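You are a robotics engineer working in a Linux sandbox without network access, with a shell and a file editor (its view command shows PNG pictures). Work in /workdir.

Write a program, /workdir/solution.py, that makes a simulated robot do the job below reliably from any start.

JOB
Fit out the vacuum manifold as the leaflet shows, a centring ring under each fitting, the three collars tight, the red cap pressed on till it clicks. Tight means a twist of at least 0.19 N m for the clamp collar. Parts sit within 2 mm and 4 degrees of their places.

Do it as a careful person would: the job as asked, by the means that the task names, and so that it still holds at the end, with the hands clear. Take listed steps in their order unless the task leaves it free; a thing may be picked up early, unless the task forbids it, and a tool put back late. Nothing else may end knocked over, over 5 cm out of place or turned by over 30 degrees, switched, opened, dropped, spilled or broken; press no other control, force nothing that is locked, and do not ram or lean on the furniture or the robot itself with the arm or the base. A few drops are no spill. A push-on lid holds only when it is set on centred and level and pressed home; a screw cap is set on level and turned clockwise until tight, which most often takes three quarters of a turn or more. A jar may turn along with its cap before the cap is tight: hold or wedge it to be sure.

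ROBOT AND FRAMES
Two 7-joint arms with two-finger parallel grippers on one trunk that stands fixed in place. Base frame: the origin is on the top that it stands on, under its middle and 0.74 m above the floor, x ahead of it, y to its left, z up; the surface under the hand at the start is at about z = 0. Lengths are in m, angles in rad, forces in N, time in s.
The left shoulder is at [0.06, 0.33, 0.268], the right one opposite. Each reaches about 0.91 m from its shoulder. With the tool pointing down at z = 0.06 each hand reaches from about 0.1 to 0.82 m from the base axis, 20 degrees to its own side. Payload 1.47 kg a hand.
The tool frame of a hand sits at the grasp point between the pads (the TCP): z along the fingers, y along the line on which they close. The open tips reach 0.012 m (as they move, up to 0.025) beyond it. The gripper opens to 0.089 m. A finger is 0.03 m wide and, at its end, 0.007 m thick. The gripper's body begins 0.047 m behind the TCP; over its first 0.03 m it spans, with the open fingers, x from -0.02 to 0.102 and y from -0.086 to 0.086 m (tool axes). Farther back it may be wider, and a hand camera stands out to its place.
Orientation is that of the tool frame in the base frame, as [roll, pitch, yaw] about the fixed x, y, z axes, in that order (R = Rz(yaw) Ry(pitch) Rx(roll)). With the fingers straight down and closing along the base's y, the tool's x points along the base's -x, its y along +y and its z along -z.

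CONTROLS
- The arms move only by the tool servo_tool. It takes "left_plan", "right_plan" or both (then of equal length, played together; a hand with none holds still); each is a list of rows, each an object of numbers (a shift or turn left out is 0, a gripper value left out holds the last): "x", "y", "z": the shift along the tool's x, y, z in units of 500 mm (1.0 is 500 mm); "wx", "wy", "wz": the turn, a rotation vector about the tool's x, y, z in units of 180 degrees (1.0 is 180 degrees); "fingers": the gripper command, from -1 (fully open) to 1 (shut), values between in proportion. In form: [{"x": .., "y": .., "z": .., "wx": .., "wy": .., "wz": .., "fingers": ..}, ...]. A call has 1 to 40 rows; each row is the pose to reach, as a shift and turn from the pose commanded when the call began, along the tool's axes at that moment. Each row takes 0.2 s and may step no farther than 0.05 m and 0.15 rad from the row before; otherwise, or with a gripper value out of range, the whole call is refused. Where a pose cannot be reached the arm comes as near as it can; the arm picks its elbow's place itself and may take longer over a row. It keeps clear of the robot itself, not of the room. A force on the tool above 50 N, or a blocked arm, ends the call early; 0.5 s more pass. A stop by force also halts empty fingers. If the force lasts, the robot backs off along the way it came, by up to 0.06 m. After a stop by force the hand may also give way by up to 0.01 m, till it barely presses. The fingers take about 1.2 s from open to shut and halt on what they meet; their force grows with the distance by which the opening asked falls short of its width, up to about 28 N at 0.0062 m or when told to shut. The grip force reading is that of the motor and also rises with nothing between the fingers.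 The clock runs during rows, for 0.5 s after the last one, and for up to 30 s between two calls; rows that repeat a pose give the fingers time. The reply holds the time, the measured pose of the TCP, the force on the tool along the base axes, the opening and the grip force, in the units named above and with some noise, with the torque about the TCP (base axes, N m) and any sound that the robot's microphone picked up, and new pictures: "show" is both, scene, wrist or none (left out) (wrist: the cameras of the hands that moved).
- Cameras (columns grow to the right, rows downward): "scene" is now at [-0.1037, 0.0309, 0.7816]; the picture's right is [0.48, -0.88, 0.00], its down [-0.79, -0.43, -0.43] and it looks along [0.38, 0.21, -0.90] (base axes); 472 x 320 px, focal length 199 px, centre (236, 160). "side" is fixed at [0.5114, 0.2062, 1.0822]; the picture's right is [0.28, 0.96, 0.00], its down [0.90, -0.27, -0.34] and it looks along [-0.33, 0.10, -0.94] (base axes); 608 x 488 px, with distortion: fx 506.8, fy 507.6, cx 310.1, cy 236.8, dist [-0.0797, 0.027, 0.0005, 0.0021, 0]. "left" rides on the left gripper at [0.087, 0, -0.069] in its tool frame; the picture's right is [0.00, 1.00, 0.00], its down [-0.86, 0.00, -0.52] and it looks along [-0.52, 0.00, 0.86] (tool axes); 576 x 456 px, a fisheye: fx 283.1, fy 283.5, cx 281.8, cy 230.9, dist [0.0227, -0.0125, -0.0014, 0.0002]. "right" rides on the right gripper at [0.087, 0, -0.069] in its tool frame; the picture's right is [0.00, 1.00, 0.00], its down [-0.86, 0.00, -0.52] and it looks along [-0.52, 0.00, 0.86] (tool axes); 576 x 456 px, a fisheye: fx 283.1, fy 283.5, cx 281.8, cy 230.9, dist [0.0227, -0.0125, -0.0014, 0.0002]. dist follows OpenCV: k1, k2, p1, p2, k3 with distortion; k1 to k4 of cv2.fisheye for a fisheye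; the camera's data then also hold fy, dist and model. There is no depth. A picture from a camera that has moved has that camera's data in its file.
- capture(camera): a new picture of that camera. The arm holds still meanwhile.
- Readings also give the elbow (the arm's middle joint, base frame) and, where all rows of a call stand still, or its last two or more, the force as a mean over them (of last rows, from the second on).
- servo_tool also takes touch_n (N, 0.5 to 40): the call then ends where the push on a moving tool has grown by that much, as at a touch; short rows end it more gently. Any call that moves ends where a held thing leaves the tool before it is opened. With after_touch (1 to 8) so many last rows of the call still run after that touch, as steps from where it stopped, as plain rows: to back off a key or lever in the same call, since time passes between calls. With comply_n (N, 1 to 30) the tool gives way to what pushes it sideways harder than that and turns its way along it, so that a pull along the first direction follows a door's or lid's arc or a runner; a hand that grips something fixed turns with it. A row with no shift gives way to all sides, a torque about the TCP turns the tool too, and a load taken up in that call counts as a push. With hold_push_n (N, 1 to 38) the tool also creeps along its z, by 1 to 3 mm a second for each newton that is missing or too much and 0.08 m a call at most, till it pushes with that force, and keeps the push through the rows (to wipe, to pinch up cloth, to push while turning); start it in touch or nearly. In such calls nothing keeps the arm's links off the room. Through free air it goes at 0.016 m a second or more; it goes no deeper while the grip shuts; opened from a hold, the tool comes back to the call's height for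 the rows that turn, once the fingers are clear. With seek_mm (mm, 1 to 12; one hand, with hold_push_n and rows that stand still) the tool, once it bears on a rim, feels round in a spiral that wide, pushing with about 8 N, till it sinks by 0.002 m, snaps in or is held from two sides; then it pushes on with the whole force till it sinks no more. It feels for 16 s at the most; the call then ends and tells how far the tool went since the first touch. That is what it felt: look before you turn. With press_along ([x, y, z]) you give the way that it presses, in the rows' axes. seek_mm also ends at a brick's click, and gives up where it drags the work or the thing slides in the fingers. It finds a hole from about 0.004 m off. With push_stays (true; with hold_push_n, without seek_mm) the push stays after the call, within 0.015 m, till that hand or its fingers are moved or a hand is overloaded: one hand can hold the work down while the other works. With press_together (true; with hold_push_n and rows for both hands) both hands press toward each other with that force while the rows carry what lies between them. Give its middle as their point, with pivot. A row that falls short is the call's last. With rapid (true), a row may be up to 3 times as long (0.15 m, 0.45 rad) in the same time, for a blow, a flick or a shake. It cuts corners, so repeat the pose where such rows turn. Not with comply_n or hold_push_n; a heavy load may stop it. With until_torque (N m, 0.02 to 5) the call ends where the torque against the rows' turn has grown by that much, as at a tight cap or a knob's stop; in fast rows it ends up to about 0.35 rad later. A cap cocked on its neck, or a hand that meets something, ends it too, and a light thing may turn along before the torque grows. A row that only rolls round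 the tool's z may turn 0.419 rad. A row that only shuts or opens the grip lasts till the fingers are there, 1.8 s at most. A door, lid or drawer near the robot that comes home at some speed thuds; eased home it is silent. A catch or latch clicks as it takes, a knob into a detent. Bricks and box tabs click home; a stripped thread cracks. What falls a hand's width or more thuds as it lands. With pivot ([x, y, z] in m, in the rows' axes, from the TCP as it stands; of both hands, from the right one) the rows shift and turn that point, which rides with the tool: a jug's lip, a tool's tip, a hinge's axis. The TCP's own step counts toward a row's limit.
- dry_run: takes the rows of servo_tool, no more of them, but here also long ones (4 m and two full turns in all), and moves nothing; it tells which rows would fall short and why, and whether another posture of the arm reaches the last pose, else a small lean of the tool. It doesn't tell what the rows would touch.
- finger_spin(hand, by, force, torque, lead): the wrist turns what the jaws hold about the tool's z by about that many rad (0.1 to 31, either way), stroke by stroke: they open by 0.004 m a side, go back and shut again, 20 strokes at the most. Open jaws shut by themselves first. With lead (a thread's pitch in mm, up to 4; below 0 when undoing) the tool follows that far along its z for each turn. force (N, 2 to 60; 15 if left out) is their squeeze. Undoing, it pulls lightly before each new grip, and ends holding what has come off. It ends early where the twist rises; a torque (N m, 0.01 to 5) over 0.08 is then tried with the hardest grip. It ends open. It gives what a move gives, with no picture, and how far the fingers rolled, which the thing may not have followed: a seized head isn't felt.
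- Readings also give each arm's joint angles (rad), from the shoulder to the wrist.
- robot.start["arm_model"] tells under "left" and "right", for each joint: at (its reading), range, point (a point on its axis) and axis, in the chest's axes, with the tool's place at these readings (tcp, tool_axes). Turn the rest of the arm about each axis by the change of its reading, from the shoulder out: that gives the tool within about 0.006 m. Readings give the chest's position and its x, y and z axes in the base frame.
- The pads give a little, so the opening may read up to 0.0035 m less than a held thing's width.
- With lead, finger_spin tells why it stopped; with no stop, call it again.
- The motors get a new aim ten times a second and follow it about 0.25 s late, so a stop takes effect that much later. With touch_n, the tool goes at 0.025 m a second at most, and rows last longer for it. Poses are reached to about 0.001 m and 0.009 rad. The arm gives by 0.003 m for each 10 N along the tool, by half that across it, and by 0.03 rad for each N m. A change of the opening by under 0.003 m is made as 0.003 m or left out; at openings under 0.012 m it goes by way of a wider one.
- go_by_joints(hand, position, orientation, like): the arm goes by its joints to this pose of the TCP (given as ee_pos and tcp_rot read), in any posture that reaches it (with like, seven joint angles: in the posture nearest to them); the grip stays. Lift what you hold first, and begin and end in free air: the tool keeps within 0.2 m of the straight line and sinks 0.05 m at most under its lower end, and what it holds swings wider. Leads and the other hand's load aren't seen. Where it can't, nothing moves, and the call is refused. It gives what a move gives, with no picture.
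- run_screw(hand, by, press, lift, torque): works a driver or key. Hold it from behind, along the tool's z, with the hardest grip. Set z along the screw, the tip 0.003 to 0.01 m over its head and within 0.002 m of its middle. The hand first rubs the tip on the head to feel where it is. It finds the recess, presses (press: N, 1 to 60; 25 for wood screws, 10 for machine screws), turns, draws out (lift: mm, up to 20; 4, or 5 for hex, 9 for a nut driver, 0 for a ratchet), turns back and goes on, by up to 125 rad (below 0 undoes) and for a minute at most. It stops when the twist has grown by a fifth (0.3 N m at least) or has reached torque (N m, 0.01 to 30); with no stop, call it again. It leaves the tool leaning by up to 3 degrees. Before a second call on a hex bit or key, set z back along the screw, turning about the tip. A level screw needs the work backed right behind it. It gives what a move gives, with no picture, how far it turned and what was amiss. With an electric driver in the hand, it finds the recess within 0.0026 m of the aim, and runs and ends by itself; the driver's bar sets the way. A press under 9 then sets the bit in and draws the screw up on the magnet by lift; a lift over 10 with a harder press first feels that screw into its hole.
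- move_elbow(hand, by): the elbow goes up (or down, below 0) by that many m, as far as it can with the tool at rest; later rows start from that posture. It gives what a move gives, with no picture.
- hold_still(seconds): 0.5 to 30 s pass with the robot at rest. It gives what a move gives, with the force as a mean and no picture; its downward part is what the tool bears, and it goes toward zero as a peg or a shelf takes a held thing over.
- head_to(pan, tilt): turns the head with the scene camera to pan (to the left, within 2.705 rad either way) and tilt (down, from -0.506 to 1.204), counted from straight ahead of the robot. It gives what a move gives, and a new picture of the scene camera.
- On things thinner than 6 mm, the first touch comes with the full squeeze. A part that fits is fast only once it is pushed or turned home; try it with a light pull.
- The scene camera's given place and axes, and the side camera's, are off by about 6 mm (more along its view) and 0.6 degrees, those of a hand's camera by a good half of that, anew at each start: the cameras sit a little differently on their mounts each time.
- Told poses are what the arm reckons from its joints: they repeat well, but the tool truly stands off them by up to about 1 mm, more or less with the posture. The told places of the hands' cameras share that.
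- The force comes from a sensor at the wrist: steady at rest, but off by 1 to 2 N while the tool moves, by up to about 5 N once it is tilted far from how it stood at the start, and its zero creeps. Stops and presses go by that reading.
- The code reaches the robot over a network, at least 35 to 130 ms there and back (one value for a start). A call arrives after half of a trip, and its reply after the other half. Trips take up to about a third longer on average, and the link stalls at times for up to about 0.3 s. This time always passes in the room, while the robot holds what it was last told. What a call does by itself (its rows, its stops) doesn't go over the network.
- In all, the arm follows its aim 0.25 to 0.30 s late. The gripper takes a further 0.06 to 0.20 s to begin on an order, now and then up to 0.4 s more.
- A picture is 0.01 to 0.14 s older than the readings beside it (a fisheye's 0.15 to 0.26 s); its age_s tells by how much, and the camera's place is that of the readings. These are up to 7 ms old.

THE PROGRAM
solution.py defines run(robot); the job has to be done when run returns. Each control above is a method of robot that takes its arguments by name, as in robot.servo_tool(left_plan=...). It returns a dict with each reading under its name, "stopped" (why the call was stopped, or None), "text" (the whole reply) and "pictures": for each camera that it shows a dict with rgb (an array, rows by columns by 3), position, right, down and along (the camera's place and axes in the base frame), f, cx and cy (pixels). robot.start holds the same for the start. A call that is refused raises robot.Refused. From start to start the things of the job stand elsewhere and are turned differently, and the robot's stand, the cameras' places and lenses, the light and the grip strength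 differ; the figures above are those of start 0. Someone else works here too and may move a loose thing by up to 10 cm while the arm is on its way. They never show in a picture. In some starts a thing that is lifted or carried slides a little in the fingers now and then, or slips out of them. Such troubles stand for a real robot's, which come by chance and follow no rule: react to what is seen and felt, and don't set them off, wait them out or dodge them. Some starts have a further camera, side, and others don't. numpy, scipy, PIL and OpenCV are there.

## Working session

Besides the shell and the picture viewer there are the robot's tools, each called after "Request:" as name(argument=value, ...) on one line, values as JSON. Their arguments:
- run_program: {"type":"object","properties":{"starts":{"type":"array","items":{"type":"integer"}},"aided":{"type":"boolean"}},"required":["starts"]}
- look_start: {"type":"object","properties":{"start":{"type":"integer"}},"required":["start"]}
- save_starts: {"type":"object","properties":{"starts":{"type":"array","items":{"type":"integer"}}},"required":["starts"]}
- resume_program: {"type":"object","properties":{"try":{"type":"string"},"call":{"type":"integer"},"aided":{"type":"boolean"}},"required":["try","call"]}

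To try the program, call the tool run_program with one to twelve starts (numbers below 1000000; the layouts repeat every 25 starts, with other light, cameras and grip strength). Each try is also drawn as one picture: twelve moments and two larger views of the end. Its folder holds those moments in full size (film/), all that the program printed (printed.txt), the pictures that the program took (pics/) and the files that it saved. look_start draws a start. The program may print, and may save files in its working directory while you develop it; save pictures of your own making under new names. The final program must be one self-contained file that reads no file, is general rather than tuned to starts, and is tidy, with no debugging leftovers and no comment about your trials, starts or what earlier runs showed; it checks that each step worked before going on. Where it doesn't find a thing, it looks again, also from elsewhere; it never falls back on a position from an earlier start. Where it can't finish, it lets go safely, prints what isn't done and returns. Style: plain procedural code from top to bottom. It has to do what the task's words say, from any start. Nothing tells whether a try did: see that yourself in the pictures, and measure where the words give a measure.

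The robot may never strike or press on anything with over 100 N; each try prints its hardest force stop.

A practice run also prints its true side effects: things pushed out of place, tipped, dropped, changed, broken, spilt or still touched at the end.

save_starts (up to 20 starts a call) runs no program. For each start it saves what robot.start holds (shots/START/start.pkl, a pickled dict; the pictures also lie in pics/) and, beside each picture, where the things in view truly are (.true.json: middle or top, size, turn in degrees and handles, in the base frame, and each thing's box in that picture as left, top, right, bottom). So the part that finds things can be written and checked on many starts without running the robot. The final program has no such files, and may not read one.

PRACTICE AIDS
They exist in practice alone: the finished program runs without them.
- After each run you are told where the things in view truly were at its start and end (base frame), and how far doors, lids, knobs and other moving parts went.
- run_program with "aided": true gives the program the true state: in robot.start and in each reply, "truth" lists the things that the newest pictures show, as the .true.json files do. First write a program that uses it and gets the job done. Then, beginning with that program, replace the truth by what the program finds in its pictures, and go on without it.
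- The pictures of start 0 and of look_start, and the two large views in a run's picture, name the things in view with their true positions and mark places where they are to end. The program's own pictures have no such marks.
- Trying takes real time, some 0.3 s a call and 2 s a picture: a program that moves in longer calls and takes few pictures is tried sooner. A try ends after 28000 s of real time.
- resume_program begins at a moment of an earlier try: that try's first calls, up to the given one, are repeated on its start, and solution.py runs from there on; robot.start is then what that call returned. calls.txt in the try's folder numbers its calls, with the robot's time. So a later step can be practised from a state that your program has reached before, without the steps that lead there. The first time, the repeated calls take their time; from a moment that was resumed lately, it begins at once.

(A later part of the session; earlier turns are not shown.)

Request:
run_program(starts=[8,1], aided=true)

```text
start 8: the program ran to its end; ended at 76 s after 59 calls; force stops 0; side effects: none; picture: runs/013_start8/film.png
truly, at the start (base frame, m): centring ring middle [0.49, 0.436, 0.021], turned -140.0 degrees; gauge head middle [0.529, 0.56, 0.035], turned -156.0 degrees; centring ring middle [0.436, 0.391, 0.021], turned -140.0 degrees; vent valve middle [0.232, 0.348, 0.028], turned -115.0 degrees; centring ring middle [0.382, 0.346, 0.021], turned -140.0 degrees; hose nozzle middle [0.478, 0.198, 0.027], turned -158.0 degrees; clamp collar middle [0.289, -0.146, 0.011], turned 128.0 degrees; clamp collar middle [0.215, -0.097, 0.011], turned 42.0 degrees; clamp collar middle [0.371, 0.15, 0.011], turned 24.0 degrees; dust cap middle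 [0.262, 0.04, 0.012], turned 64.0 degrees; leaflet middle [0.614, -0.029, 0.133], turned -134.0 degrees; ring stand middle [0.436, 0.391, 0.011], turned -140.0 degrees
truly, at the end (base frame, m): centring ring middle [0.49, 0.436, 0.021], turned -140.0 degrees; gauge head middle [0.529, 0.56, 0.035], turned -156.0 degrees; centring ring middle [0.436, 0.391, 0.021], turned -140.0 degrees; vent valve middle [0.232, 0.348, 0.028], turned -115.0 degrees; centring ring middle [0.382, 0.346, 0.021], turned -140.0 degrees; hose nozzle middle [0.478, 0.198, 0.027], turned -158.0 degrees; clamp collar middle [0.289, -0.146, 0.011], turned 128.0 degrees; clamp collar middle [0.215, -0.097, 0.011], turned 42.0 degrees; clamp collar middle [0.371, 0.15, 0.011], turned 24.0 degrees; dust cap middle [0.262, 0.04, 0.012], turned 64.0 degrees; ring stand middle [0.436, 0.391, 0.011], turned -140.0 degrees
1.32 0.69 r 6 18 0.14 [ 0.2487  0.1746 -2.3569] l 8 24 0.13 [ 0.2502  0.1749 -2.3591]

start 1: the program ran to its end; ended at 90 s after 69 calls; force stops 0; side effects: none; picture: runs/013_start1/film.png
truly, at the start (base frame, m): centring ring middle [0.105, -0.06, 0.021], turned -11.0 degrees; gauge head middle [0.038, -0.112, 0.035], turned 68.0 degrees; centring ring middle [0.174, -0.073, 0.021], turned -11.0 degrees; vent valve middle [0.38, -0.178, 0.028], turned -41.0 degrees; centring ring middle [0.243, -0.086, 0.021], turned -11.0 degrees; hose nozzle middle [0.091, 0.072, 0.027], turned 55.0 degrees; clamp collar middle [0.533, -0.366, 0.011], turned -134.0 degrees; clamp collar middle [0.414, -0.319, 0.011], turned 156.0 degrees; clamp collar middle [0.289, -0.428, 0.011], turned -149.0 degrees; dust cap middle [0.456, -0.545, 0.012],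 turned 48.0 degrees; leaflet middle [0.527, -0.029, 0.133], turned -57.0 degrees; ring stand middle [0.174, -0.073, 0.011], turned -11.0 degrees
truly, at the end (base frame, m): centring ring middle [0.105, -0.06, 0.021], turned -11.0 degrees; gauge head middle [0.038, -0.112, 0.035], turned 68.0 degrees; centring ring middle [0.174, -0.073, 0.021], turned -11.0 degrees; vent valve middle [0.38, -0.178, 0.028], turned -41.0 degrees; centring ring middle [0.243, -0.086, 0.021], turned -11.0 degrees; hose nozzle middle [0.091, 0.072, 0.027], turned 55.0 degrees; clamp collar middle [0.533, -0.366, 0.011], turned -134.0 degrees; clamp collar middle [0.414, -0.319, 0.011], turned 156.0 degrees; clamp collar middle [0.289, -0.428, 0.011], turned -149.0 degrees; dust cap middle [0.456, -0.545, 0.012], turned 48.0 degrees; leaflet middle [0.527, -0.029, 0.133], turned -57.0 degrees
1.18 0.67 l 6 18 0.09 [ 0.2499 -0.2462 -0.7817] r 8 24 0.11 [ 0.2498 -0.2446 -0.7842]
```

```bash
cd /workdir; ls runs/013_start1 | tr '\n' ' '; du -sh runs; df -h . | tail -1
```

```text
cal.pkl calls.txt film film.png pics printed.txt solution.py v001.pkl v002.pkl v003.pkl v004.pkl v005.pkl v006.pkl v007.pkl v008.pkl v009.pkl v010.pkl v011.pkl v012.pkl v013.pkl v014.pkl v015.pkl v016.pkl v017.pkl v018.pkl v019.pkl 171M	runs
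/dev/vda        252G  1.7G   80G   2% /
```

Request:
run_program(starts=[25,27,28,29,30,31,32,34,35,36,37], aided=true)

```text
start 25: the program ran to its end; ended at 66 s after 54 calls; force stops 0; side effects: none; picture: runs/014_start25/film.png
truly, at the start (base frame, m): centring ring middle [0.218, 0.585, 0.021], turned -89.0 degrees; gauge head middle [0.414, 0.55, 0.035], turned -71.0 degrees; centring ring middle [0.22, 0.515, 0.021], turned -89.0 degrees; vent valve middle [0.159, 0.204, 0.028], turned 100.0 degrees; centring ring middle [0.222, 0.445, 0.021], turned -89.0 degrees; hose nozzle middle [0.079, 0.422, 0.027], turned 116.0 degrees; clamp collar middle [0.146, 0.084, 0.011], turned 93.0 degrees; clamp collar middle [0.128, -0.144, 0.011], turned -121.0 degrees; clamp collar middle [0.343, 0.324, 0.011], turned 102.0 degrees; dust cap middle [0.34, 0.216, 0.012], turned -76.0 degrees; leaflet middle [0.56, 0.282, 0.133], turned -89.0 degrees
truly, at the end (base frame, m): centring ring middle [0.218, 0.585, 0.021], turned -89.0 degrees; gauge head middle [0.414, 0.55, 0.035], turned -71.0 degrees; centring ring middle [0.22, 0.515, 0.021], turned -89.0 degrees; vent valve middle [0.159, 0.204, 0.028], turned 100.0 degrees; centring ring middle [0.222, 0.445, 0.021], turned -89.0 degrees; hose nozzle middle [0.079, 0.422, 0.027], turned 116.0 degrees; clamp collar middle [0.146, 0.084, 0.011], turned 93.0 degrees; clamp collar middle [0.128, -0.144, 0.011], turned -121.0 degrees; clamp collar middle [0.343, 0.324, 0.011], turned 102.0 degrees; dust cap middle [0.34, 0.216, 0.012], turned -76.0 degrees; ring stand middle [0.22, 0.515, 0.011], turned -89.0 degrees
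1.55 0.97 r 3 9 0.08 [ 0.2531  0.1996 -1.5677] l 8 24 0.11 [ 0.2531  0.2004 -1.5742]

start 27: the program ran to its end; ended at 77 s after 63 calls; force stops 0; side effects: none; picture: runs/014_start27/film.png
truly, at the start (base frame, m): centring ring middle [0.429, 0.476, 0.021], turned -115.0 degrees; gauge head middle [0.357, 0.172, 0.035], turned -98.0 degrees; centring ring middle [0.4, 0.413, 0.021], turned -115.0 degrees; vent valve middle [0.166, 0.251, 0.028], turned -79.0 degrees; centring ring middle [0.371, 0.349, 0.021], turned -115.0 degrees; hose nozzle middle [0.558, 0.581, 0.027], turned 102.0 degrees; clamp collar middle [0.134, -0.02, 0.011], turned -71.0 degrees; clamp collar middle [0.228, 0.055, 0.011], turned 128.0 degrees; clamp collar middle [0.401, 0.104, 0.011], turned 137.0 degrees; dust cap middle [0.135, 0.201, 0.012], turned -21.0 degrees; leaflet middle [0.611, -0.011, 0.133], turned -134.0 degrees; ring stand middle [0.4, 0.413, 0.011], turned -115.0 degrees
truly, at the end (base frame, m): centring ring middle [0.429, 0.476, 0.021], turned -115.0 degrees; gauge head middle [0.357, 0.172, 0.035], turned -98.0 degrees; centring ring middle [0.4, 0.413, 0.021], turned -115.0 degrees; vent valve middle [0.166, 0.251, 0.028], turned -79.0 degrees; centring ring middle [0.371, 0.349, 0.021], turned -115.0 degrees; hose nozzle middle [0.558, 0.581, 0.027], turned 102.0 degrees; clamp collar middle [0.134, -0.02, 0.011], turned -71.0 degrees; clamp collar middle [0.228, 0.055, 0.011], turned 128.0 degrees; clamp collar middle [0.401, 0.104, 0.011], turned 137.0 degrees; dust cap middle [0.135, 0.201, 0.012], turned -21.0 degrees; ring stand middle [0.4, 0.413, 0.011], turned -115.0 degrees
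1.56 0.62 r 7 21 0.11 [ 0.2491  0.1747 -2.3524] l 8 24 0.12 [ 0.2492  0.1752 -2.3524]

start 28: the program crashed; ended at 17 s after 13 calls; force stops 0; side effects: none; picture: runs/014_start28/film.png
truly, at the start (base frame, m): centring ring middle [0.215, 0.61, 0.021], turned -76.0 degrees; gauge head middle [0.359, 0.495, 0.035], turned 62.0 degrees; centring ring middle [0.232, 0.542, 0.021], turned -76.0 degrees; vent valve middle [0.08, 0.598, 0.028], turned -137.0 degrees; centring ring middle [0.249, 0.474, 0.021], turned -76.0 degrees; hose nozzle middle [0.402, 0.579, 0.027], turned -66.0 degrees; clamp collar middle [0.205, 0.006, 0.011], turned 138.0 degrees; clamp collar middle [0.346, 0.157, 0.011], turned 14.0 degrees; clamp collar middle [0.258, -0.239, 0.011], turned 104.0 degrees; dust cap middle [0.097, 0.001, 0.012], turned -141.0 degrees; leaflet middle [0.557, 0.115, 0.133], turned -103.0 degrees; ring stand middle [0.232, 0.542, 0.011], turned -76.0 degrees
truly, at the end (base frame, m): centring ring middle [0.215, 0.61, 0.021], turned -76.0 degrees; gauge head middle [0.359, 0.495, 0.035], turned 62.0 degrees; centring ring middle [0.232, 0.542, 0.021], turned -76.0 degrees; vent valve middle [0.08, 0.598, 0.028], turned -137.0 degrees; centring ring middle [0.249, 0.474, 0.021], turned -76.0 degrees; hose nozzle middle [0.402, 0.579, 0.027], turned -66.0 degrees; clamp collar middle [0.205, 0.006, 0.011], turned 138.0 degrees; clamp collar middle [0.346, 0.157, 0.011], turned 14.0 degrees; clamp collar middle [0.258, -0.239, 0.011], turned 104.0 degrees; dust cap middle [0.097, 0.001, 0.012], turned -141.0 degrees; leaflet middle [0.557, 0.115, 0.133], turned -103.0 degrees; ring stand middle [0.232, 0.542, 0.011],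 turned -76.0 degrees
1.55 0.86 Traceback (most recent call last):
  File "<frozen runpy>", line 203, in _run_module_as_main
  File "<frozen runpy>", line 88, in _run_code
  File "solution.py", line 811, in run
    v = calibrate(job, hand)
  File "solution.py", line 756, in calibrate
    solve_mount(job, hand, views)
    ~~~~~~~~~~~^^^^^^^^^^^^^^^^^^
  File "solution.py", line 774, in solve_mount
    raise Setback(f"the {hand} camera does not make out the ports")
<run_path>.Setback: the right camera does not make out the ports

start 29: the program ran to its end; ended at 72 s after 63 calls; force stops 0; side effects: none; picture: runs/014_start29/film.png
truly, at the start (base frame, m): centring ring middle [0.445, 0.507, 0.021], turned -133.0 degrees; gauge head middle [0.401, 0.1, 0.035], turned 36.0 degrees; centring ring middle [0.396, 0.456, 0.021], turned -133.0 degrees; vent valve middle [0.478, 0.423, 0.028], turned -78.0 degrees; centring ring middle [0.348, 0.406, 0.021], turned -133.0 degrees; hose nozzle middle [0.596, 0.341, 0.027], turned 49.0 degrees; clamp collar middle [0.194, 0.272, 0.011], turned 51.0 degrees; clamp collar middle [0.215, 0.034, 0.011], turned 64.0 degrees; clamp collar middle [0.127, 0.184, 0.011], turned 115.0 degrees; dust cap middle [0.099, 0.017, 0.012], turned -133.0 degrees; leaflet middle [0.543, -0.045, 0.133], turned -147.0 degrees; ring stand middle [0.396, 0.456, 0.011], turned -133.0 degrees
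truly, at the end (base frame, m): centring ring middle [0.445, 0.507, 0.021], turned -133.0 degrees; gauge head middle [0.401, 0.1, 0.035], turned 36.0 degrees; centring ring middle [0.396, 0.456, 0.021], turned -133.0 degrees; vent valve middle [0.478, 0.423, 0.028], turned -78.0 degrees; centring ring middle [0.348, 0.406, 0.021], turned -133.0 degrees; hose nozzle middle [0.596, 0.341, 0.027], turned 49.0 degrees; clamp collar middle [0.194, 0.272, 0.011], turned 51.0 degrees; clamp collar middle [0.215, 0.034, 0.011], turned 64.0 degrees; clamp collar middle [0.127, 0.184, 0.011], turned 115.0 degrees; dust cap middle [0.099, 0.017, 0.012], turned -133.0 degrees; ring stand middle [0.396, 0.456, 0.011], turned -133.0 degrees
1.28 0.87 r 7 21 0.09 [ 0.249   0.1749 -2.3587] l 8 24 0.20 [ 0.2502  0.1755 -2.3648]

start 30: the program ran to its end; ended at 71 s after 59 calls; force stops 0; side effects: none; picture: runs/014_start30/film.png
truly, at the start (base frame, m): centring ring middle [0.556, 0.395, 0.021], turned -149.0 degrees; gauge head middle [0.183, 0.225, 0.035], turned -7.0 degrees; centring ring middle [0.496, 0.358, 0.021], turned -149.0 degrees; vent valve middle [0.326, 0.452, 0.028], turned 143.0 degrees; centring ring middle [0.436, 0.322, 0.021], turned -149.0 degrees; hose nozzle middle [0.422, 0.171, 0.027], turned 67.0 degrees; clamp collar middle [0.293, 0.096, 0.011], turned 173.0 degrees; clamp collar middle [0.06, -0.087, 0.011], turned -153.0 degrees; clamp collar middle [0.114, 0.007, 0.011], turned 69.0 degrees; dust cap middle [0.244, 0.007, 0.012], turned -170.0 degrees; leaflet middle [0.495, -0.113, 0.133], turned -134.0 degrees; ring stand middle [0.496, 0.358, 0.011], turned -149.0 degrees
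truly, at the end (base frame, m): centring ring middle [0.556, 0.395, 0.021], turned -149.0 degrees; gauge head middle [0.183, 0.225, 0.035], turned -7.0 degrees; centring ring middle [0.496, 0.358, 0.021], turned -149.0 degrees; vent valve middle [0.326, 0.452, 0.028], turned 143.0 degrees; centring ring middle [0.436, 0.322, 0.021], turned -149.0 degrees; hose nozzle middle [0.422, 0.171, 0.027], turned 67.0 degrees; clamp collar middle [0.293, 0.096, 0.011], turned 173.0 degrees; clamp collar middle [0.06, -0.087, 0.011], turned -153.0 degrees; clamp collar middle [0.114, 0.007, 0.011], turned 69.0 degrees; dust cap middle [0.244, 0.007, 0.012], turned -170.0 degrees; ring stand middle [0.496, 0.358, 0.011], turned -149.0 degrees
1.44 0.66 r 6 18 0.09 [ 0.2502  0.174  -2.3666] l 8 24 0.10 [ 0.2492  0.1746 -2.3548]

start 31: the simulator could not run this start; take another

start 32: the program ran to its end; ended at 90 s after 70 calls; force stops 0; side effects: none; picture: runs/014_start32/film.png
truly, at the start (base frame, m): centring ring middle [0.129, -0.045, 0.021], turned -40.0 degrees; gauge head middle [0.102, -0.125, 0.035], turned 48.0 degrees; centring ring middle [0.183, -0.09, 0.021], turned -40.0 degrees; vent valve middle [-0.12, -0.068, 0.028], turned 74.0 degrees; centring ring middle [0.237, -0.134, 0.021], turned -40.0 degrees; hose nozzle middle [0.212, 0.022, 0.027], turned -107.0 degrees; clamp collar middle [0.242, -0.473, 0.011], turned -109.0 degrees; clamp collar middle [0.448, -0.294, 0.011], turned -62.0 degrees; clamp collar middle [0.513, -0.373, 0.011], turned -94.0 degrees; dust cap middle [0.449, -0.495, 0.012], turned -148.0 degrees; leaflet middle [0.56, -0.025, 0.133], turned -50.0 degrees; ring stand middle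 [0.183, -0.089, 0.011], turned -40.0 degrees
truly, at the end (base frame, m): centring ring middle [0.129, -0.045, 0.021], turned -40.0 degrees; gauge head middle [0.102, -0.125, 0.035], turned 48.0 degrees; centring ring middle [0.183, -0.09, 0.021], turned -40.0 degrees; vent valve middle [-0.12, -0.068, 0.028], turned 74.0 degrees; centring ring middle [0.237, -0.134, 0.021], turned -40.0 degrees; hose nozzle middle [0.212, 0.022, 0.027], turned -107.0 degrees; clamp collar middle [0.242, -0.473, 0.011], turned -109.0 degrees; clamp collar middle [0.448, -0.294, 0.011], turned -62.0 degrees; clamp collar middle [0.513, -0.373, 0.011], turned -94.0 degrees; dust cap middle [0.449, -0.495, 0.012], turned -148.0 degrees; leaflet middle [0.56, -0.025, 0.133], turned -50.0 degrees
1.09 0.81 l 6 18 0.12 [ 0.2508 -0.2455 -0.7809] r 8 24 0.12 [ 0.2502 -0.2447 -0.792 ]

start 34: the program ran to its end; ended at 83 s after 63 calls; force stops 0; side effects: none; picture: runs/014_start34/film.png
truly, at the start (base frame, m): centring ring middle [0.474, 0.539, 0.021], turned -161.0 degrees; gauge head middle [0.233, 0.363, 0.035], turned -129.0 degrees; centring ring middle [0.408, 0.516, 0.021], turned -161.0 degrees; vent valve middle [0.466, 0.673, 0.028], turned -109.0 degrees; centring ring middle [0.342, 0.493, 0.021], turned -161.0 degrees; hose nozzle middle [0.544, 0.592, 0.027], turned 168.0 degrees; clamp collar middle [0.326, 0.056, 0.011], turned 35.0 degrees; clamp collar middle [-0.098, 0.101, 0.011], turned -47.0 degrees; clamp collar middle [0.107, 0.226, 0.011], turned -122.0 degrees; dust cap middle [0.19, 0.025, 0.012], turned 53.0 degrees; leaflet middle [0.48, -0.027, 0.133], turned -133.0 degrees; ring stand middle [0.408, 0.516, 0.011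], turned -161.0 degrees
truly, at the end (base frame, m): centring ring middle [0.474, 0.539, 0.021], turned -161.0 degrees; gauge head middle [0.233, 0.363, 0.035], turned -129.0 degrees; centring ring middle [0.408, 0.516, 0.021], turned -161.0 degrees; vent valve middle [0.466, 0.673, 0.028], turned -109.0 degrees; centring ring middle [0.342, 0.493, 0.021], turned -161.0 degrees; hose nozzle middle [0.544, 0.592, 0.027], turned 168.0 degrees; clamp collar middle [0.326, 0.056, 0.011], turned 35.0 degrees; clamp collar middle [-0.098, 0.101, 0.011], turned -47.0 degrees; clamp collar middle [0.107, 0.226, 0.011], turned -122.0 degrees; dust cap middle [0.19, 0.025, 0.012], turned 53.0 degrees
1.32 0.70 r 4 12 0.10 [ 0.2496  0.2458 -2.3488] l 8 24 0.11 [ 0.2498  0.2448 -2.3557]

start 35: the program crashed; ended at 12 s after 9 calls; force stops 0; side effects: none; picture: runs/014_start35/film.png
truly, at the start (base frame, m): centring ring middle [0.096, 0.131, 0.021], turned -85.0 degrees; gauge head middle [0.333, 0.257, 0.035], turned -15.0 degrees; centring ring middle [0.102, 0.061, 0.021], turned -85.0 degrees; vent valve middle [0.23, 0.108, 0.028], turned 156.0 degrees; centring ring middle [0.108, -0.008, 0.021], turned -85.0 degrees; hose nozzle middle [-0.018, 0.119, 0.027], turned -96.0 degrees; clamp collar middle [0.351, -0.259, 0.011], turned 84.0 degrees; clamp collar middle [0.223, -0.41, 0.011], turned -175.0 degrees; clamp collar middle [0.045, -0.469, 0.011], turned -85.0 degrees; dust cap middle [0.357, -0.189, 0.012], turned 174.0 degrees; leaflet middle [0.55, -0.116, 0.133], turned -107.0 degrees; ring stand middle [0.102, 0.061, 0.011], turned -85.0 degrees
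truly, at the end (base frame, m): centring ring middle [0.096, 0.131, 0.021], turned -85.0 degrees; gauge head middle [0.333, 0.257, 0.035], turned -15.0 degrees; centring ring middle [0.102, 0.061, 0.021], turned -85.0 degrees; vent valve middle [0.23, 0.108, 0.028], turned 156.0 degrees; centring ring middle [0.108, -0.008, 0.021], turned -85.0 degrees; hose nozzle middle [-0.018, 0.119, 0.027], turned -96.0 degrees; clamp collar middle [0.351, -0.259, 0.011], turned 84.0 degrees; clamp collar middle [0.223, -0.41, 0.011], turned -175.0 degrees; clamp collar middle [0.045, -0.469, 0.011], turned -85.0 degrees; dust cap middle [0.357, -0.189, 0.012], turned 174.0 degrees; ring stand middle [0.102, 0.061, 0.011], turned -85.0 degrees; leaflet middle [0.55, -0.116, 0.133], turned -107.0 degrees
1.30 0.76 Traceback (most recent call last):
  File "<frozen runpy>", line 203, in _run_module_as_main
  File "<frozen runpy>", line 88, in _run_code
  File "solution.py", line 811, in run
    v = calibrate(job, hand)
  File "solution.py", line 756, in calibrate
    solve_mount(job, hand, views)
    ~~~~~~~~~~~^^^^^^^^^^^^^^^^^^
  File "solution.py", line 774, in solve_mount
    raise Setback(f"the {hand} camera does not make out the ports")
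<run_path>.Setback: the left camera does not make out the ports

start 36: the program ran to its end; ended at 80 s after 67 calls; force stops 0; side effects: none; picture: runs/014_start36/film.png
truly, at the start (base frame, m): centring ring middle [0.484, 0.462, 0.021], turned -127.0 degrees; gauge head middle [0.546, 0.303, 0.035], turned -41.0 degrees; centring ring middle [0.442, 0.407, 0.021], turned -127.0 degrees; vent valve middle [0.34, 0.182, 0.028], turned -7.0 degrees; centring ring middle [0.4, 0.351, 0.021], turned -127.0 degrees; hose nozzle middle [0.24, 0.346, 0.027], turned 174.0 degrees; clamp collar middle [0.091, 0.223, 0.011], turned 132.0 degrees; clamp collar middle [0.137, -0.026, 0.011], turned 137.0 degrees; clamp collar middle [0.453, 0.141, 0.011], turned -89.0 degrees; dust cap middle [0.231, -0.06, 0.012], turned 77.0 degrees; leaflet middle [0.518, -0.021, 0.133], turned -136.0 degrees; ring stand middle [0.442, 0.407, 0.011], turned -127.0 degrees
truly, at the end (base frame, m): centring ring middle [0.484, 0.462, 0.021], turned -127.0 degrees; gauge head middle [0.546, 0.303, 0.035], turned -41.0 degrees; centring ring middle [0.442, 0.407, 0.021], turned -127.0 degrees; vent valve middle [0.34, 0.182, 0.028], turned -7.0 degrees; centring ring middle [0.4, 0.351, 0.021], turned -127.0 degrees; hose nozzle middle [0.24, 0.346, 0.027], turned 174.0 degrees; clamp collar middle [0.091, 0.223, 0.011], turned 132.0 degrees; clamp collar middle [0.137, -0.026, 0.011], turned 137.0 degrees; clamp collar middle [0.453, 0.141, 0.011], turned -89.0 degrees; dust cap middle [0.231, -0.06, 0.012], turned 77.0 degrees; ring stand middle [0.442, 0.407, 0.011], turned -127.0 degrees
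1.47 0.73 r 8 24 0.10 [ 0.2494  0.1743 -2.3545] l 8 24 0.13 [ 0.249   0.1754 -2.3544]

start 37: the program ran to its end; ended at 81 s after 65 calls; force stops 0; side effects: none; picture: runs/014_start37/film.png
truly, at the start (base frame, m): centring ring middle [0.441, 0.494, 0.021], turned -139.0 degrees; gauge head middle [0.416, 0.133, 0.035], turned -53.0 degrees; centring ring middle [0.387, 0.448, 0.021], turned -139.0 degrees; vent valve middle [0.537, 0.321, 0.028], turned 143.0 degrees; centring ring middle [0.334, 0.402, 0.021], turned -139.0 degrees; hose nozzle middle [0.338, 0.155, 0.027], turned 81.0 degrees; clamp collar middle [0.08, -0.098, 0.011], turned 101.0 degrees; clamp collar middle [-0.136, 0.056, 0.011], turned -175.0 degrees; clamp collar middle [0.136, 0.021, 0.011], turned 28.0 degrees; dust cap middle [0.105, 0.212, 0.012], turned 40.0 degrees; leaflet middle [0.505, 0.001, 0.133], turned -136.0 degrees; ring stand middle [0.387, 0.448, 0.011], turned -139.0 degrees
truly, at the end (base frame, m): centring ring middle [0.441, 0.494, 0.021], turned -139.0 degrees; gauge head middle [0.416, 0.133, 0.035], turned -53.0 degrees; centring ring middle [0.387, 0.448, 0.021], turned -139.0 degrees; vent valve middle [0.537, 0.321, 0.028], turned 143.0 degrees; centring ring middle [0.334, 0.402, 0.021], turned -139.0 degrees; hose nozzle middle [0.338, 0.155, 0.027], turned 81.0 degrees; clamp collar middle [0.08, -0.098, 0.011], turned 101.0 degrees; clamp collar middle [-0.136, 0.056, 0.011], turned -175.0 degrees; clamp collar middle [0.136, 0.021, 0.011], turned 28.0 degrees; dust cap middle [0.105, 0.212, 0.012], turned 40.0 degrees; ring stand middle [0.387, 0.448, 0.011], turned -139.0 degrees
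1.48 0.85 r 8 24 0.22 [ 0.2502  0.1753 -2.3666] l 8 24 0.14 [ 0.2492  0.174  -2.3582]
```

Request:
run_program(starts=[38,39,40,41,43,44,45,46,47,48,49], aided=true)

```text
start 38: the program ran to its end; ended at 88 s after 68 calls; force stops 0; side effects: none; picture: runs/015_start38/film.png
truly, at the start (base frame, m): centring ring middle [0.465, 0.5, 0.021], turned -136.0 degrees; gauge head middle [0.584, 0.54, 0.035], turned -153.0 degrees; centring ring middle [0.414, 0.452, 0.021], turned -136.0 degrees; vent valve middle [0.231, 0.419, 0.028], turned 153.0 degrees; centring ring middle [0.364, 0.403, 0.021], turned -136.0 degrees; hose nozzle middle [0.455, 0.356, 0.027], turned 82.0 degrees; clamp collar middle [0.151, -0.089, 0.011], turned -61.0 degrees; clamp collar middle [-0.089, 0.106, 0.011], turned -78.0 degrees; clamp collar middle [0.18, 0.065, 0.011], turned -171.0 degrees; dust cap middle [0.233, 0.154, 0.012], turned 37.0 degrees; leaflet middle [0.597, 0.045, 0.133], turned -144.0 degrees; ring stand middle [0.414, 0.452, 0.011], turned -136.0 degrees
truly, at the end (base frame, m): centring ring middle [0.465, 0.5, 0.021], turned -136.0 degrees; gauge head middle [0.584, 0.54, 0.035], turned -153.0 degrees; centring ring middle [0.414, 0.452, 0.021], turned -136.0 degrees; vent valve middle [0.231, 0.419, 0.028], turned 153.0 degrees; centring ring middle [0.364, 0.403, 0.021], turned -136.0 degrees; hose nozzle middle [0.455, 0.356, 0.027], turned 82.0 degrees; clamp collar middle [0.151, -0.089, 0.011], turned -61.0 degrees; clamp collar middle [-0.089, 0.106, 0.011], turned -78.0 degrees; clamp collar middle [0.18, 0.065, 0.011], turned -171.0 degrees; dust cap middle [0.233, 0.154, 0.012], turned 37.0 degrees
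1.25 0.70 r 6 18 0.11 [ 0.2506  0.2452 -2.3607] l 8 24 0.12 [ 0.2502  0.2452 -2.3582]

start 39: the program ran to its end; ended at 74 s after 62 calls; force stops 0; side effects: none; picture: runs/015_start39/film.png
truly, at the start (base frame, m): centring ring middle [0.463, 0.43, 0.021], turned -134.0 degrees; gauge head middle [0.443, 0.116, 0.035], turned -101.0 degrees; centring ring middle [0.414, 0.379, 0.021], turned -134.0 degrees; vent valve middle [0.266, 0.381, 0.028], turned 128.0 degrees; centring ring middle [0.366, 0.329, 0.021], turned -134.0 degrees; hose nozzle middle [0.389, 0.199, 0.027], turned -71.0 degrees; clamp collar middle [0.068, -0.189, 0.011], turned 105.0 degrees; clamp collar middle [0.161, 0.263, 0.011], turned 116.0 degrees; clamp collar middle [0.303, -0.019, 0.011], turned -75.0 degrees; dust cap middle [0.259, 0.109, 0.012], turned -52.0 degrees; ring stand middle [0.414, 0.379, 0.011], turned -134.0 degrees; leaflet middle [0.517, -0.092, 0.133], turned -140.0 degrees
truly, at the end (base frame, m): centring ring middle [0.463, 0.43, 0.021], turned -134.0 degrees; gauge head middle [0.443, 0.116, 0.035], turned -101.0 degrees; centring ring middle [0.414, 0.379, 0.021], turned -134.0 degrees; vent valve middle [0.266, 0.381, 0.028], turned 128.0 degrees; centring ring middle [0.366, 0.329, 0.021], turned -134.0 degrees; hose nozzle middle [0.389, 0.199, 0.027], turned -71.0 degrees; clamp collar middle [0.068, -0.189, 0.011], turned 105.0 degrees; clamp collar middle [0.161, 0.263, 0.011], turned 116.0 degrees; clamp collar middle [0.303, -0.019, 0.011], turned -75.0 degrees; dust cap middle [0.259, 0.109, 0.012], turned -52.0 degrees; ring stand middle [0.414, 0.379, 0.011], turned -134.0 degrees
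1.44 0.66 r 7 21 0.14 [ 0.2498  0.1746 -2.3619] l 8 24 0.13 [ 0.25    0.1742 -2.3579]

start 40: the program crashed; ended at 12 s after 7 calls; force stops 1, the hardest at 91 N; side effects: gm leaflet is still touched; picture: runs/015_start40/film.png
truly, at the start (base frame, m): centring ring middle [0.453, 0.492, 0.021], turned -122.0 degrees; gauge head middle [0.255, 0.073, 0.035], turned 90.0 degrees; centring ring middle [0.417, 0.432, 0.021], turned -122.0 degrees; vent valve middle [0.174, 0.281, 0.028], turned 160.0 degrees; centring ring middle [0.38, 0.373, 0.021], turned -122.0 degrees; hose nozzle middle [0.278, 0.347, 0.027], turned -10.0 degrees; clamp collar middle [0.141, 0.202, 0.011], turned 43.0 degrees; clamp collar middle [-0.118, -0.048, 0.011], turned 67.0 degrees; clamp collar middle [0.271, -0.106, 0.011], turned -23.0 degrees; dust cap middle [0.079, 0.013, 0.012], turned 157.0 degrees; leaflet middle [0.546, 0.07, 0.133], turned -138.0 degrees; ring stand middle [0.417, 0.432, 0.011], turned -122.0 degrees
truly, at the end (base frame, m): centring ring middle [0.453, 0.492, 0.021], turned -122.0 degrees; gauge head middle [0.255, 0.073, 0.035], turned 90.0 degrees; centring ring middle [0.417, 0.432, 0.021], turned -122.0 degrees; vent valve middle [0.174, 0.281, 0.028], turned 160.0 degrees; centring ring middle [0.38, 0.373, 0.021], turned -122.0 degrees; hose nozzle middle [0.278, 0.347, 0.027], turned -10.0 degrees; clamp collar middle [0.141, 0.202, 0.011], turned 43.0 degrees; clamp collar middle [-0.118, -0.048, 0.011], turned 67.0 degrees; clamp collar middle [0.271, -0.106, 0.011], turned -23.0 degrees; dust cap middle [0.079, 0.013, 0.012], turned 157.0 degrees; leaflet middle [0.562, 0.065, 0.133], turned -138.0 degrees
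0.39 0.28 Traceback (most recent call last):
  File "<frozen runpy>", line 203, in _run_module_as_main
  File "<frozen runpy>", line 88, in _run_code
  File "solution.py", line 811, in run
    v = calibrate(job, hand)
  File "solution.py", line 755, in calibrate
    views = [look_from(job, hand, joints) for joints in sorted((j for j in stations if j is not None), key=lambda j: j[6])]
             ~~~~~~~~~^^^^^^^^^^^^^^^^^^^
  File "solution.py", line 744, in look_from
    travel(job, hand, joints)
    ~~~~~~^^^^^^^^^^^^^^^^^^^
  File "solution.py", line 703, in travel
    go_by_joints(job, hand, start, joints)
    ~~~~~~~~~~~~^^^^^^^^^^^^^^^^^^^^^^^^^^
  File "solution.py", line 365, in go_by_joints
    go_by_joints(job, hand, (start + goal) / 2, goal)
    ~~~~~~~~~~~~^^^^^^^^^^^^^^^^^^^^^^^^^^^^^^^^^^^^^
  File "solution.py", line 375, in go_by_joints
    raise Setback(f"the {hand} arm was stopped on its way: {reply['stopped']}")
<run_path>.Setback: the right arm was stopped on its way: stopped (right hand): the force on the tool passed its limit at 91 N (the readings are from after the stop); the commanded pose is now the measured one

start 41: the program crashed; ended at 18 s after 13 calls; force stops 0; side effects: none; picture: runs/015_start41/film.png
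truly, at the start (base frame, m): centring ring middle [0.158, 0.58, 0.021], turned -69.0 degrees; gauge head middle [0.138, 0.218, 0.035], turned -63.0 degrees; centring ring middle [0.183, 0.515, 0.021], turned -69.0 degrees; vent valve middle [0.412, 0.393, 0.028], turned 173.0 degrees; centring ring middle [0.208, 0.45, 0.021], turned -69.0 degrees; hose nozzle middle [0.311, 0.261, 0.027], turned 166.0 degrees; clamp collar middle [0.259, -0.196, 0.011], turned -162.0 degrees; clamp collar middle [0.336, 0.149, 0.011], turned 93.0 degrees; clamp collar middle [0.19, -0.032, 0.011], turned 36.0 degrees; dust cap middle [0.144, 0.101, 0.012], turned 139.0 degrees; ring stand middle [0.183, 0.515, 0.011], turned -69.0 degrees; leaflet middle [0.552, 0.076, 0.133], turned -89.0 degrees
truly, at the end (base frame, m): centring ring middle [0.158, 0.58, 0.021], turned -69.0 degrees; gauge head middle [0.138, 0.218, 0.035], turned -63.0 degrees; centring ring middle [0.183, 0.515, 0.021], turned -69.0 degrees; vent valve middle [0.412, 0.393, 0.028], turned 173.0 degrees; centring ring middle [0.208, 0.45, 0.021], turned -69.0 degrees; hose nozzle middle [0.311, 0.261, 0.027], turned 166.0 degrees; clamp collar middle [0.259, -0.196, 0.011], turned -162.0 degrees; clamp collar middle [0.336, 0.149, 0.011], turned 93.0 degrees; clamp collar middle [0.19, -0.032, 0.011], turned 36.0 degrees; dust cap middle [0.144, 0.101, 0.012], turned 139.0 degrees; leaflet middle [0.552, 0.076, 0.133], turned -89.0 degrees; ring stand middle [0.183, 0.515, 0.011], turned -69.0 degrees
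1.51 0.95 Traceback (most recent call last):
  File "<frozen runpy>", line 203, in _run_module_as_main
  File "<frozen runpy>", line 88, in _run_code
  File "solution.py", line 811, in run
    v = calibrate(job, hand)
  File "solution.py", line 756, in calibrate
    solve_mount(job, hand, views)
    ~~~~~~~~~~~^^^^^^^^^^^^^^^^^^
  File "solution.py", line 774, in solve_mount
    raise Setback(f"the {hand} camera does not make out the ports")
<run_path>.Setback: the right camera does not make out the ports

start 43: the program ran to its end; ended at 80 s after 65 calls; force stops 0; side effects: none; picture: runs/015_start43/film.png
truly, at the start (base frame, m): centring ring middle [0.225, 0.45, 0.021], turned -97.0 degrees; gauge head middle [0.085, 0.0, 0.035], turned 170.0 degrees; centring ring middle [0.216, 0.381, 0.021], turned -97.0 degrees; vent valve middle [0.302, 0.185, 0.028], turned 16.0 degrees; centring ring middle [0.208, 0.311, 0.021], turned -97.0 degrees; hose nozzle middle [0.111, 0.181, 0.027], turned 162.0 degrees; clamp collar middle [0.298, -0.264, 0.011], turned -38.0 degrees; clamp collar middle [0.223, -0.138, 0.011], turned -178.0 degrees; clamp collar middle [0.205, -0.223, 0.011], turned -94.0 degrees; dust cap middle [0.278, 0.041, 0.012], turned -81.0 degrees; leaflet middle [0.496, 0.183, 0.133], turned -87.0 degrees; ring stand middle [0.216, 0.381, 0.011], turned -97.0 degrees
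truly, at the end (base frame, m): centring ring middle [0.225, 0.45, 0.021], turned -97.0 degrees; gauge head middle [0.085, 0.0, 0.035], turned 170.0 degrees; centring ring middle [0.216, 0.381, 0.021], turned -97.0 degrees; vent valve middle [0.302, 0.185, 0.028], turned 16.0 degrees; centring ring middle [0.208, 0.311, 0.021], turned -97.0 degrees; hose nozzle middle [0.111, 0.181, 0.027], turned 162.0 degrees; clamp collar middle [0.298, -0.264, 0.011], turned -38.0 degrees; clamp collar middle [0.223, -0.138, 0.011], turned -178.0 degrees; clamp collar middle [0.205, -0.223, 0.011], turned -94.0 degrees; dust cap middle [0.278, 0.041, 0.012], turned -81.0 degrees; ring stand middle [0.216, 0.381, 0.011], turned -97.0 degrees
0.86 0.75 r 8 24 0.13 [ 0.2027  0.051  -1.5724] l 8 24 0.15 [ 0.2031  0.0497 -1.5738]

start 44: the program ran to its end; ended at 81 s after 66 calls; force stops 0; side effects: none; picture: runs/015_start44/film.png
truly, at the start (base frame, m): centring ring middle [0.483, 0.395, 0.021], turned -100.0 degrees; gauge head middle [0.341, 0.181, 0.035], turned 27.0 degrees; centring ring middle [0.471, 0.326, 0.021], turned -100.0 degrees; vent valve middle [0.601, 0.466, 0.028], turned -79.0 degrees; centring ring middle [0.459, 0.257, 0.021], turned -100.0 degrees; hose nozzle middle [0.34, 0.51, 0.027], turned -61.0 degrees; clamp collar middle [0.094, -0.024, 0.011], turned -131.0 degrees; clamp collar middle [0.038, 0.206, 0.011], turned 133.0 degrees; clamp collar middle [0.393, 0.115, 0.011], turned -75.0 degrees; dust cap middle [0.029, 0.077, 0.012], turned 66.0 degrees; leaflet middle [0.509, -0.139, 0.133], turned -139.0 degrees; ring stand middle [0.471, 0.326, 0.011], turned -100.0 degrees
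truly, at the end (base frame, m): centring ring middle [0.483, 0.395, 0.021], turned -100.0 degrees; gauge head middle [0.341, 0.181, 0.035], turned 27.0 degrees; centring ring middle [0.471, 0.326, 0.021], turned -100.0 degrees; vent valve middle [0.601, 0.466, 0.028], turned -79.0 degrees; centring ring middle [0.459, 0.257, 0.021], turned -100.0 degrees; hose nozzle middle [0.34, 0.51, 0.027], turned -61.0 degrees; clamp collar middle [0.094, -0.024, 0.011], turned -131.0 degrees; clamp collar middle [0.038, 0.206, 0.011], turned 133.0 degrees; clamp collar middle [0.393, 0.115, 0.011], turned -75.0 degrees; dust cap middle [0.029, 0.077, 0.012], turned 66.0 degrees; ring stand middle [0.471, 0.326, 0.011], turned -100.0 degrees
1.56 0.68 r 8 24 0.12 [ 0.2494  0.1747 -2.352 ] l 8 24 0.13 [ 0.2493  0.1756 -2.3556]

start 45: the program ran to its end; ended at 79 s after 66 calls; force stops 0; side effects: none; picture: runs/015_start45/film.png
truly, at the start (base frame, m): centring ring middle [0.549, 0.378, 0.021], turned -130.0 degrees; gauge head middle [0.195, 0.294, 0.035], turned 76.0 degrees; centring ring middle [0.504, 0.325, 0.021], turned -130.0 degrees; vent valve middle [0.291, 0.415, 0.028], turned 89.0 degrees; centring ring middle [0.46, 0.271, 0.021], turned -130.0 degrees; hose nozzle middle [0.509, 0.571, 0.027], turned 118.0 degrees; clamp collar middle [0.2, -0.08, 0.011], turned -115.0 degrees; clamp collar middle [0.133, 0.187, 0.011], turned 61.0 degrees; clamp collar middle [0.385, 0.199, 0.011], turned 112.0 degrees; dust cap middle [0.141, -0.118, 0.012], turned 43.0 degrees; leaflet middle [0.513, -0.038, 0.133], turned -146.0 degrees; ring stand middle [0.504, 0.325, 0.011], turned -130.0 degrees
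truly, at the end (base frame, m): centring ring middle [0.549, 0.378, 0.021], turned -130.0 degrees; gauge head middle [0.195, 0.294, 0.035], turned 76.0 degrees; centring ring middle [0.504, 0.325, 0.021], turned -130.0 degrees; vent valve middle [0.291, 0.415, 0.028], turned 89.0 degrees; centring ring middle [0.46, 0.271, 0.021], turned -130.0 degrees; hose nozzle middle [0.509, 0.571, 0.027], turned 118.0 degrees; clamp collar middle [0.2, -0.08, 0.011], turned -115.0 degrees; clamp collar middle [0.133, 0.187, 0.011], turned 61.0 degrees; clamp collar middle [0.385, 0.199, 0.011], turned 112.0 degrees; dust cap middle [0.141, -0.118, 0.012], turned 43.0 degrees; ring stand middle [0.504, 0.325, 0.011], turned -130.0 degrees
1.35 0.72 r 8 24 0.14 [ 0.2496  0.1754 -2.3515] l 8 24 0.15 [ 0.2502  0.1748 -2.3633]

start 46: the program crashed; ended at 18 s after 13 calls; force stops 0; side effects: none; picture: runs/015_start46/film.png
truly, at the start (base frame, m): centring ring middle [0.256, 0.554, 0.021], turned -93.0 degrees; gauge head middle [0.118, 0.441, 0.035], turned -29.0 degrees; centring ring middle [0.252, 0.484, 0.021], turned -93.0 degrees; vent valve middle [0.011, 0.442, 0.028], turned -5.0 degrees; centring ring middle [0.248, 0.414, 0.021], turned -93.0 degrees; hose nozzle middle [0.455, 0.486, 0.027], turned -138.0 degrees; clamp collar middle [0.364, 0.063, 0.011], turned -35.0 degrees; clamp collar middle [0.417, -0.126, 0.011], turned -13.0 degrees; clamp collar middle [0.14, -0.092, 0.011], turned -133.0 degrees; dust cap middle [0.301, 0.137, 0.012], turned -112.0 degrees; leaflet middle [0.614, 0.198, 0.133], turned -104.0 degrees
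truly, at the end (base frame, m): centring ring middle [0.256, 0.554, 0.021], turned -93.0 degrees; gauge head middle [0.118, 0.441, 0.035], turned -29.0 degrees; centring ring middle [0.252, 0.484, 0.021], turned -93.0 degrees; vent valve middle [0.011, 0.442, 0.028], turned -5.0 degrees; centring ring middle [0.248, 0.414, 0.021], turned -93.0 degrees; hose nozzle middle [0.455, 0.486, 0.027], turned -138.0 degrees; clamp collar middle [0.364, 0.063, 0.011], turned -35.0 degrees; clamp collar middle [0.417, -0.126, 0.011], turned -13.0 degrees; clamp collar middle [0.14, -0.092, 0.011], turned -133.0 degrees; dust cap middle [0.301, 0.137, 0.012], turned -112.0 degrees; ring stand middle [0.252, 0.484, 0.011], turned -93.0 degrees; leaflet middle [0.614, 0.198, 0.133], turned -104.0 degrees
1.54 0.82 Traceback (most recent call last):
  File "<frozen runpy>", line 203, in _run_module_as_main
  File "<frozen runpy>", line 88, in _run_code
  File "solution.py", line 811, in run
    v = calibrate(job, hand)
  File "solution.py", line 756, in calibrate
    solve_mount(job, hand, views)
    ~~~~~~~~~~~^^^^^^^^^^^^^^^^^^
  File "solution.py", line 774, in solve_mount
    raise Setback(f"the {hand} camera does not make out the ports")
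<run_path>.Setback: the right camera does not make out the ports

start 47: the program ran to its end; ended at 70 s after 59 calls; force stops 0; side effects: none; picture: runs/015_start47/film.png
truly, at the start (base frame, m): centring ring middle [0.42, 0.548, 0.021], turned -101.0 degrees; gauge head middle [0.465, 0.278, 0.035], turned 119.0 degrees; centring ring middle [0.406, 0.479, 0.021], turned -101.0 degrees; vent valve middle [0.445, 0.181, 0.028], turned 138.0 degrees; centring ring middle [0.392, 0.41, 0.021], turned -101.0 degrees; hose nozzle middle [0.536, 0.363, 0.027], turned -110.0 degrees; clamp collar middle [0.093, -0.069, 0.011], turned 148.0 degrees; clamp collar middle [-0.086, 0.089, 0.011], turned 104.0 degrees; clamp collar middle [0.287, 0.123, 0.011], turned -165.0 degrees; dust cap middle [0.164, -0.108, 0.012], turned 11.0 degrees; leaflet middle [0.513, -0.038, 0.133], turned -119.0 degrees; ring stand middle [0.406, 0.479, 0.011], turned -101.0 degrees
truly, at the end (base frame, m): centring ring middle [0.42, 0.548, 0.021], turned -101.0 degrees; gauge head middle [0.465, 0.278, 0.035], turned 119.0 degrees; centring ring middle [0.406, 0.479, 0.021], turned -101.0 degrees; vent valve middle [0.445, 0.181, 0.028], turned 138.0 degrees; centring ring middle [0.392, 0.41, 0.021], turned -101.0 degrees; hose nozzle middle [0.536, 0.363, 0.027], turned -110.0 degrees; clamp collar middle [0.093, -0.069, 0.011], turned 148.0 degrees; clamp collar middle [-0.086, 0.089, 0.011], turned 104.0 degrees; clamp collar middle [0.287, 0.123, 0.011], turned -165.0 degrees; dust cap middle [0.164, -0.108, 0.012], turned 11.0 degrees; ring stand middle [0.406, 0.479, 0.011], turned -101.0 degrees
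1.54 0.81 r 6 18 0.12 [ 0.2496  0.1749 -2.3547] l 8 24 0.15 [ 0.25    0.1746 -2.3555]

start 48: the program crashed; ended at 16 s after 13 calls; force stops 0; side effects: none; picture: runs/015_start48/film.png
truly, at the start (base frame, m): centring ring middle [0.164, 0.605, 0.021], turned -81.0 degrees; gauge head middle [0.321, 0.366, 0.035], turned -111.0 degrees; centring ring middle [0.175, 0.536, 0.021], turned -81.0 degrees; vent valve middle [0.344, 0.212, 0.028], turned 127.0 degrees; centring ring middle [0.185, 0.467, 0.021], turned -81.0 degrees; hose nozzle middle [0.265, 0.659, 0.027], turned 5.0 degrees; clamp collar middle [0.418, 0.011, 0.011], turned 87.0 degrees; clamp collar middle [0.065, 0.196, 0.011], turned 133.0 degrees; clamp collar middle [0.315, 0.138, 0.011], turned -7.0 degrees; dust cap middle [0.053, -0.175, 0.012], turned 120.0 degrees; leaflet middle [0.578, 0.153, 0.133], turned -85.0 degrees; ring stand middle [0.175, 0.536, 0.011], turned -81.0 degrees
truly, at the end (base frame, m): centring ring middle [0.164, 0.605, 0.021], turned -81.0 degrees; gauge head middle [0.321, 0.366, 0.035], turned -111.0 degrees; centring ring middle [0.175, 0.536, 0.021], turned -81.0 degrees; vent valve middle [0.344, 0.212, 0.028], turned 127.0 degrees; centring ring middle [0.185, 0.467, 0.021], turned -81.0 degrees; hose nozzle middle [0.265, 0.659, 0.027], turned 5.0 degrees; clamp collar middle [0.418, 0.011, 0.011], turned 87.0 degrees; clamp collar middle [0.065, 0.196, 0.011], turned 133.0 degrees; clamp collar middle [0.315, 0.138, 0.011], turned -7.0 degrees; dust cap middle [0.053, -0.175, 0.012], turned 120.0 degrees; leaflet middle [0.578, 0.153, 0.133], turned -85.0 degrees; ring stand middle [0.175, 0.536, 0.011], turned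 -81.0 degrees
1.60 0.85 Traceback (most recent call last):
  File "<frozen runpy>", line 203, in _run_module_as_main
  File "<frozen runpy>", line 88, in _run_code
  File "solution.py", line 811, in run
    v = calibrate(job, hand)
  File "solution.py", line 756, in calibrate
    solve_mount(job, hand, views)
    ~~~~~~~~~~~^^^^^^^^^^^^^^^^^^
  File "solution.py", line 774, in solve_mount
    raise Setback(f"the {hand} camera does not make out the ports")
<run_path>.Setback: the right camera does not make out the ports

start 49: the program ran to its end; ended at 75 s after 65 calls; force stops 0; side effects: none; picture: runs/015_start49/film.png
truly, at the start (base frame, m): centring ring middle [0.375, 0.547, 0.021], turned -113.0 degrees; gauge head middle [0.376, 0.21, 0.035], turned 37.0 degrees; centring ring middle [0.348, 0.483, 0.021], turned -113.0 degrees; vent valve middle [0.478, 0.324, 0.028], turned 9.0 degrees; centring ring middle [0.321, 0.418, 0.021], turned -113.0 degrees; hose nozzle middle [0.59, 0.358, 0.027], turned -87.0 degrees; clamp collar middle [0.275, 0.017, 0.011], turned -97.0 degrees; clamp collar middle [0.185, 0.285, 0.011], turned -14.0 degrees; clamp collar middle [0.332, 0.138, 0.011], turned -146.0 degrees; dust cap middle [0.128, -0.043, 0.012], turned 174.0 degrees; ring stand middle [0.348, 0.483, 0.011], turned -113.0 degrees; leaflet middle [0.53, 0.017, 0.133], turned -129.0 degrees
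truly, at the end (base frame, m): centring ring middle [0.375, 0.547, 0.021], turned -113.0 degrees; gauge head middle [0.376, 0.21, 0.035], turned 37.0 degrees; centring ring middle [0.348, 0.483, 0.021], turned -113.0 degrees; vent valve middle [0.478, 0.324, 0.028], turned 9.0 degrees; centring ring middle [0.321, 0.418, 0.021], turned -113.0 degrees; hose nozzle middle [0.59, 0.358, 0.027], turned -87.0 degrees; clamp collar middle [0.275, 0.017, 0.011], turned -97.0 degrees; clamp collar middle [0.185, 0.285, 0.011], turned -14.0 degrees; clamp collar middle [0.332, 0.138, 0.011], turned -146.0 degrees; dust cap middle [0.128, -0.043, 0.012], turned 174.0 degrees; ring stand middle [0.348, 0.483, 0.011], turned -113.0 degrees
1.48 0.68 r 8 24 0.09 [ 0.2492  0.175  -2.3535] l 8 24 0.16 [ 0.2494  0.174  -2.3566]
```

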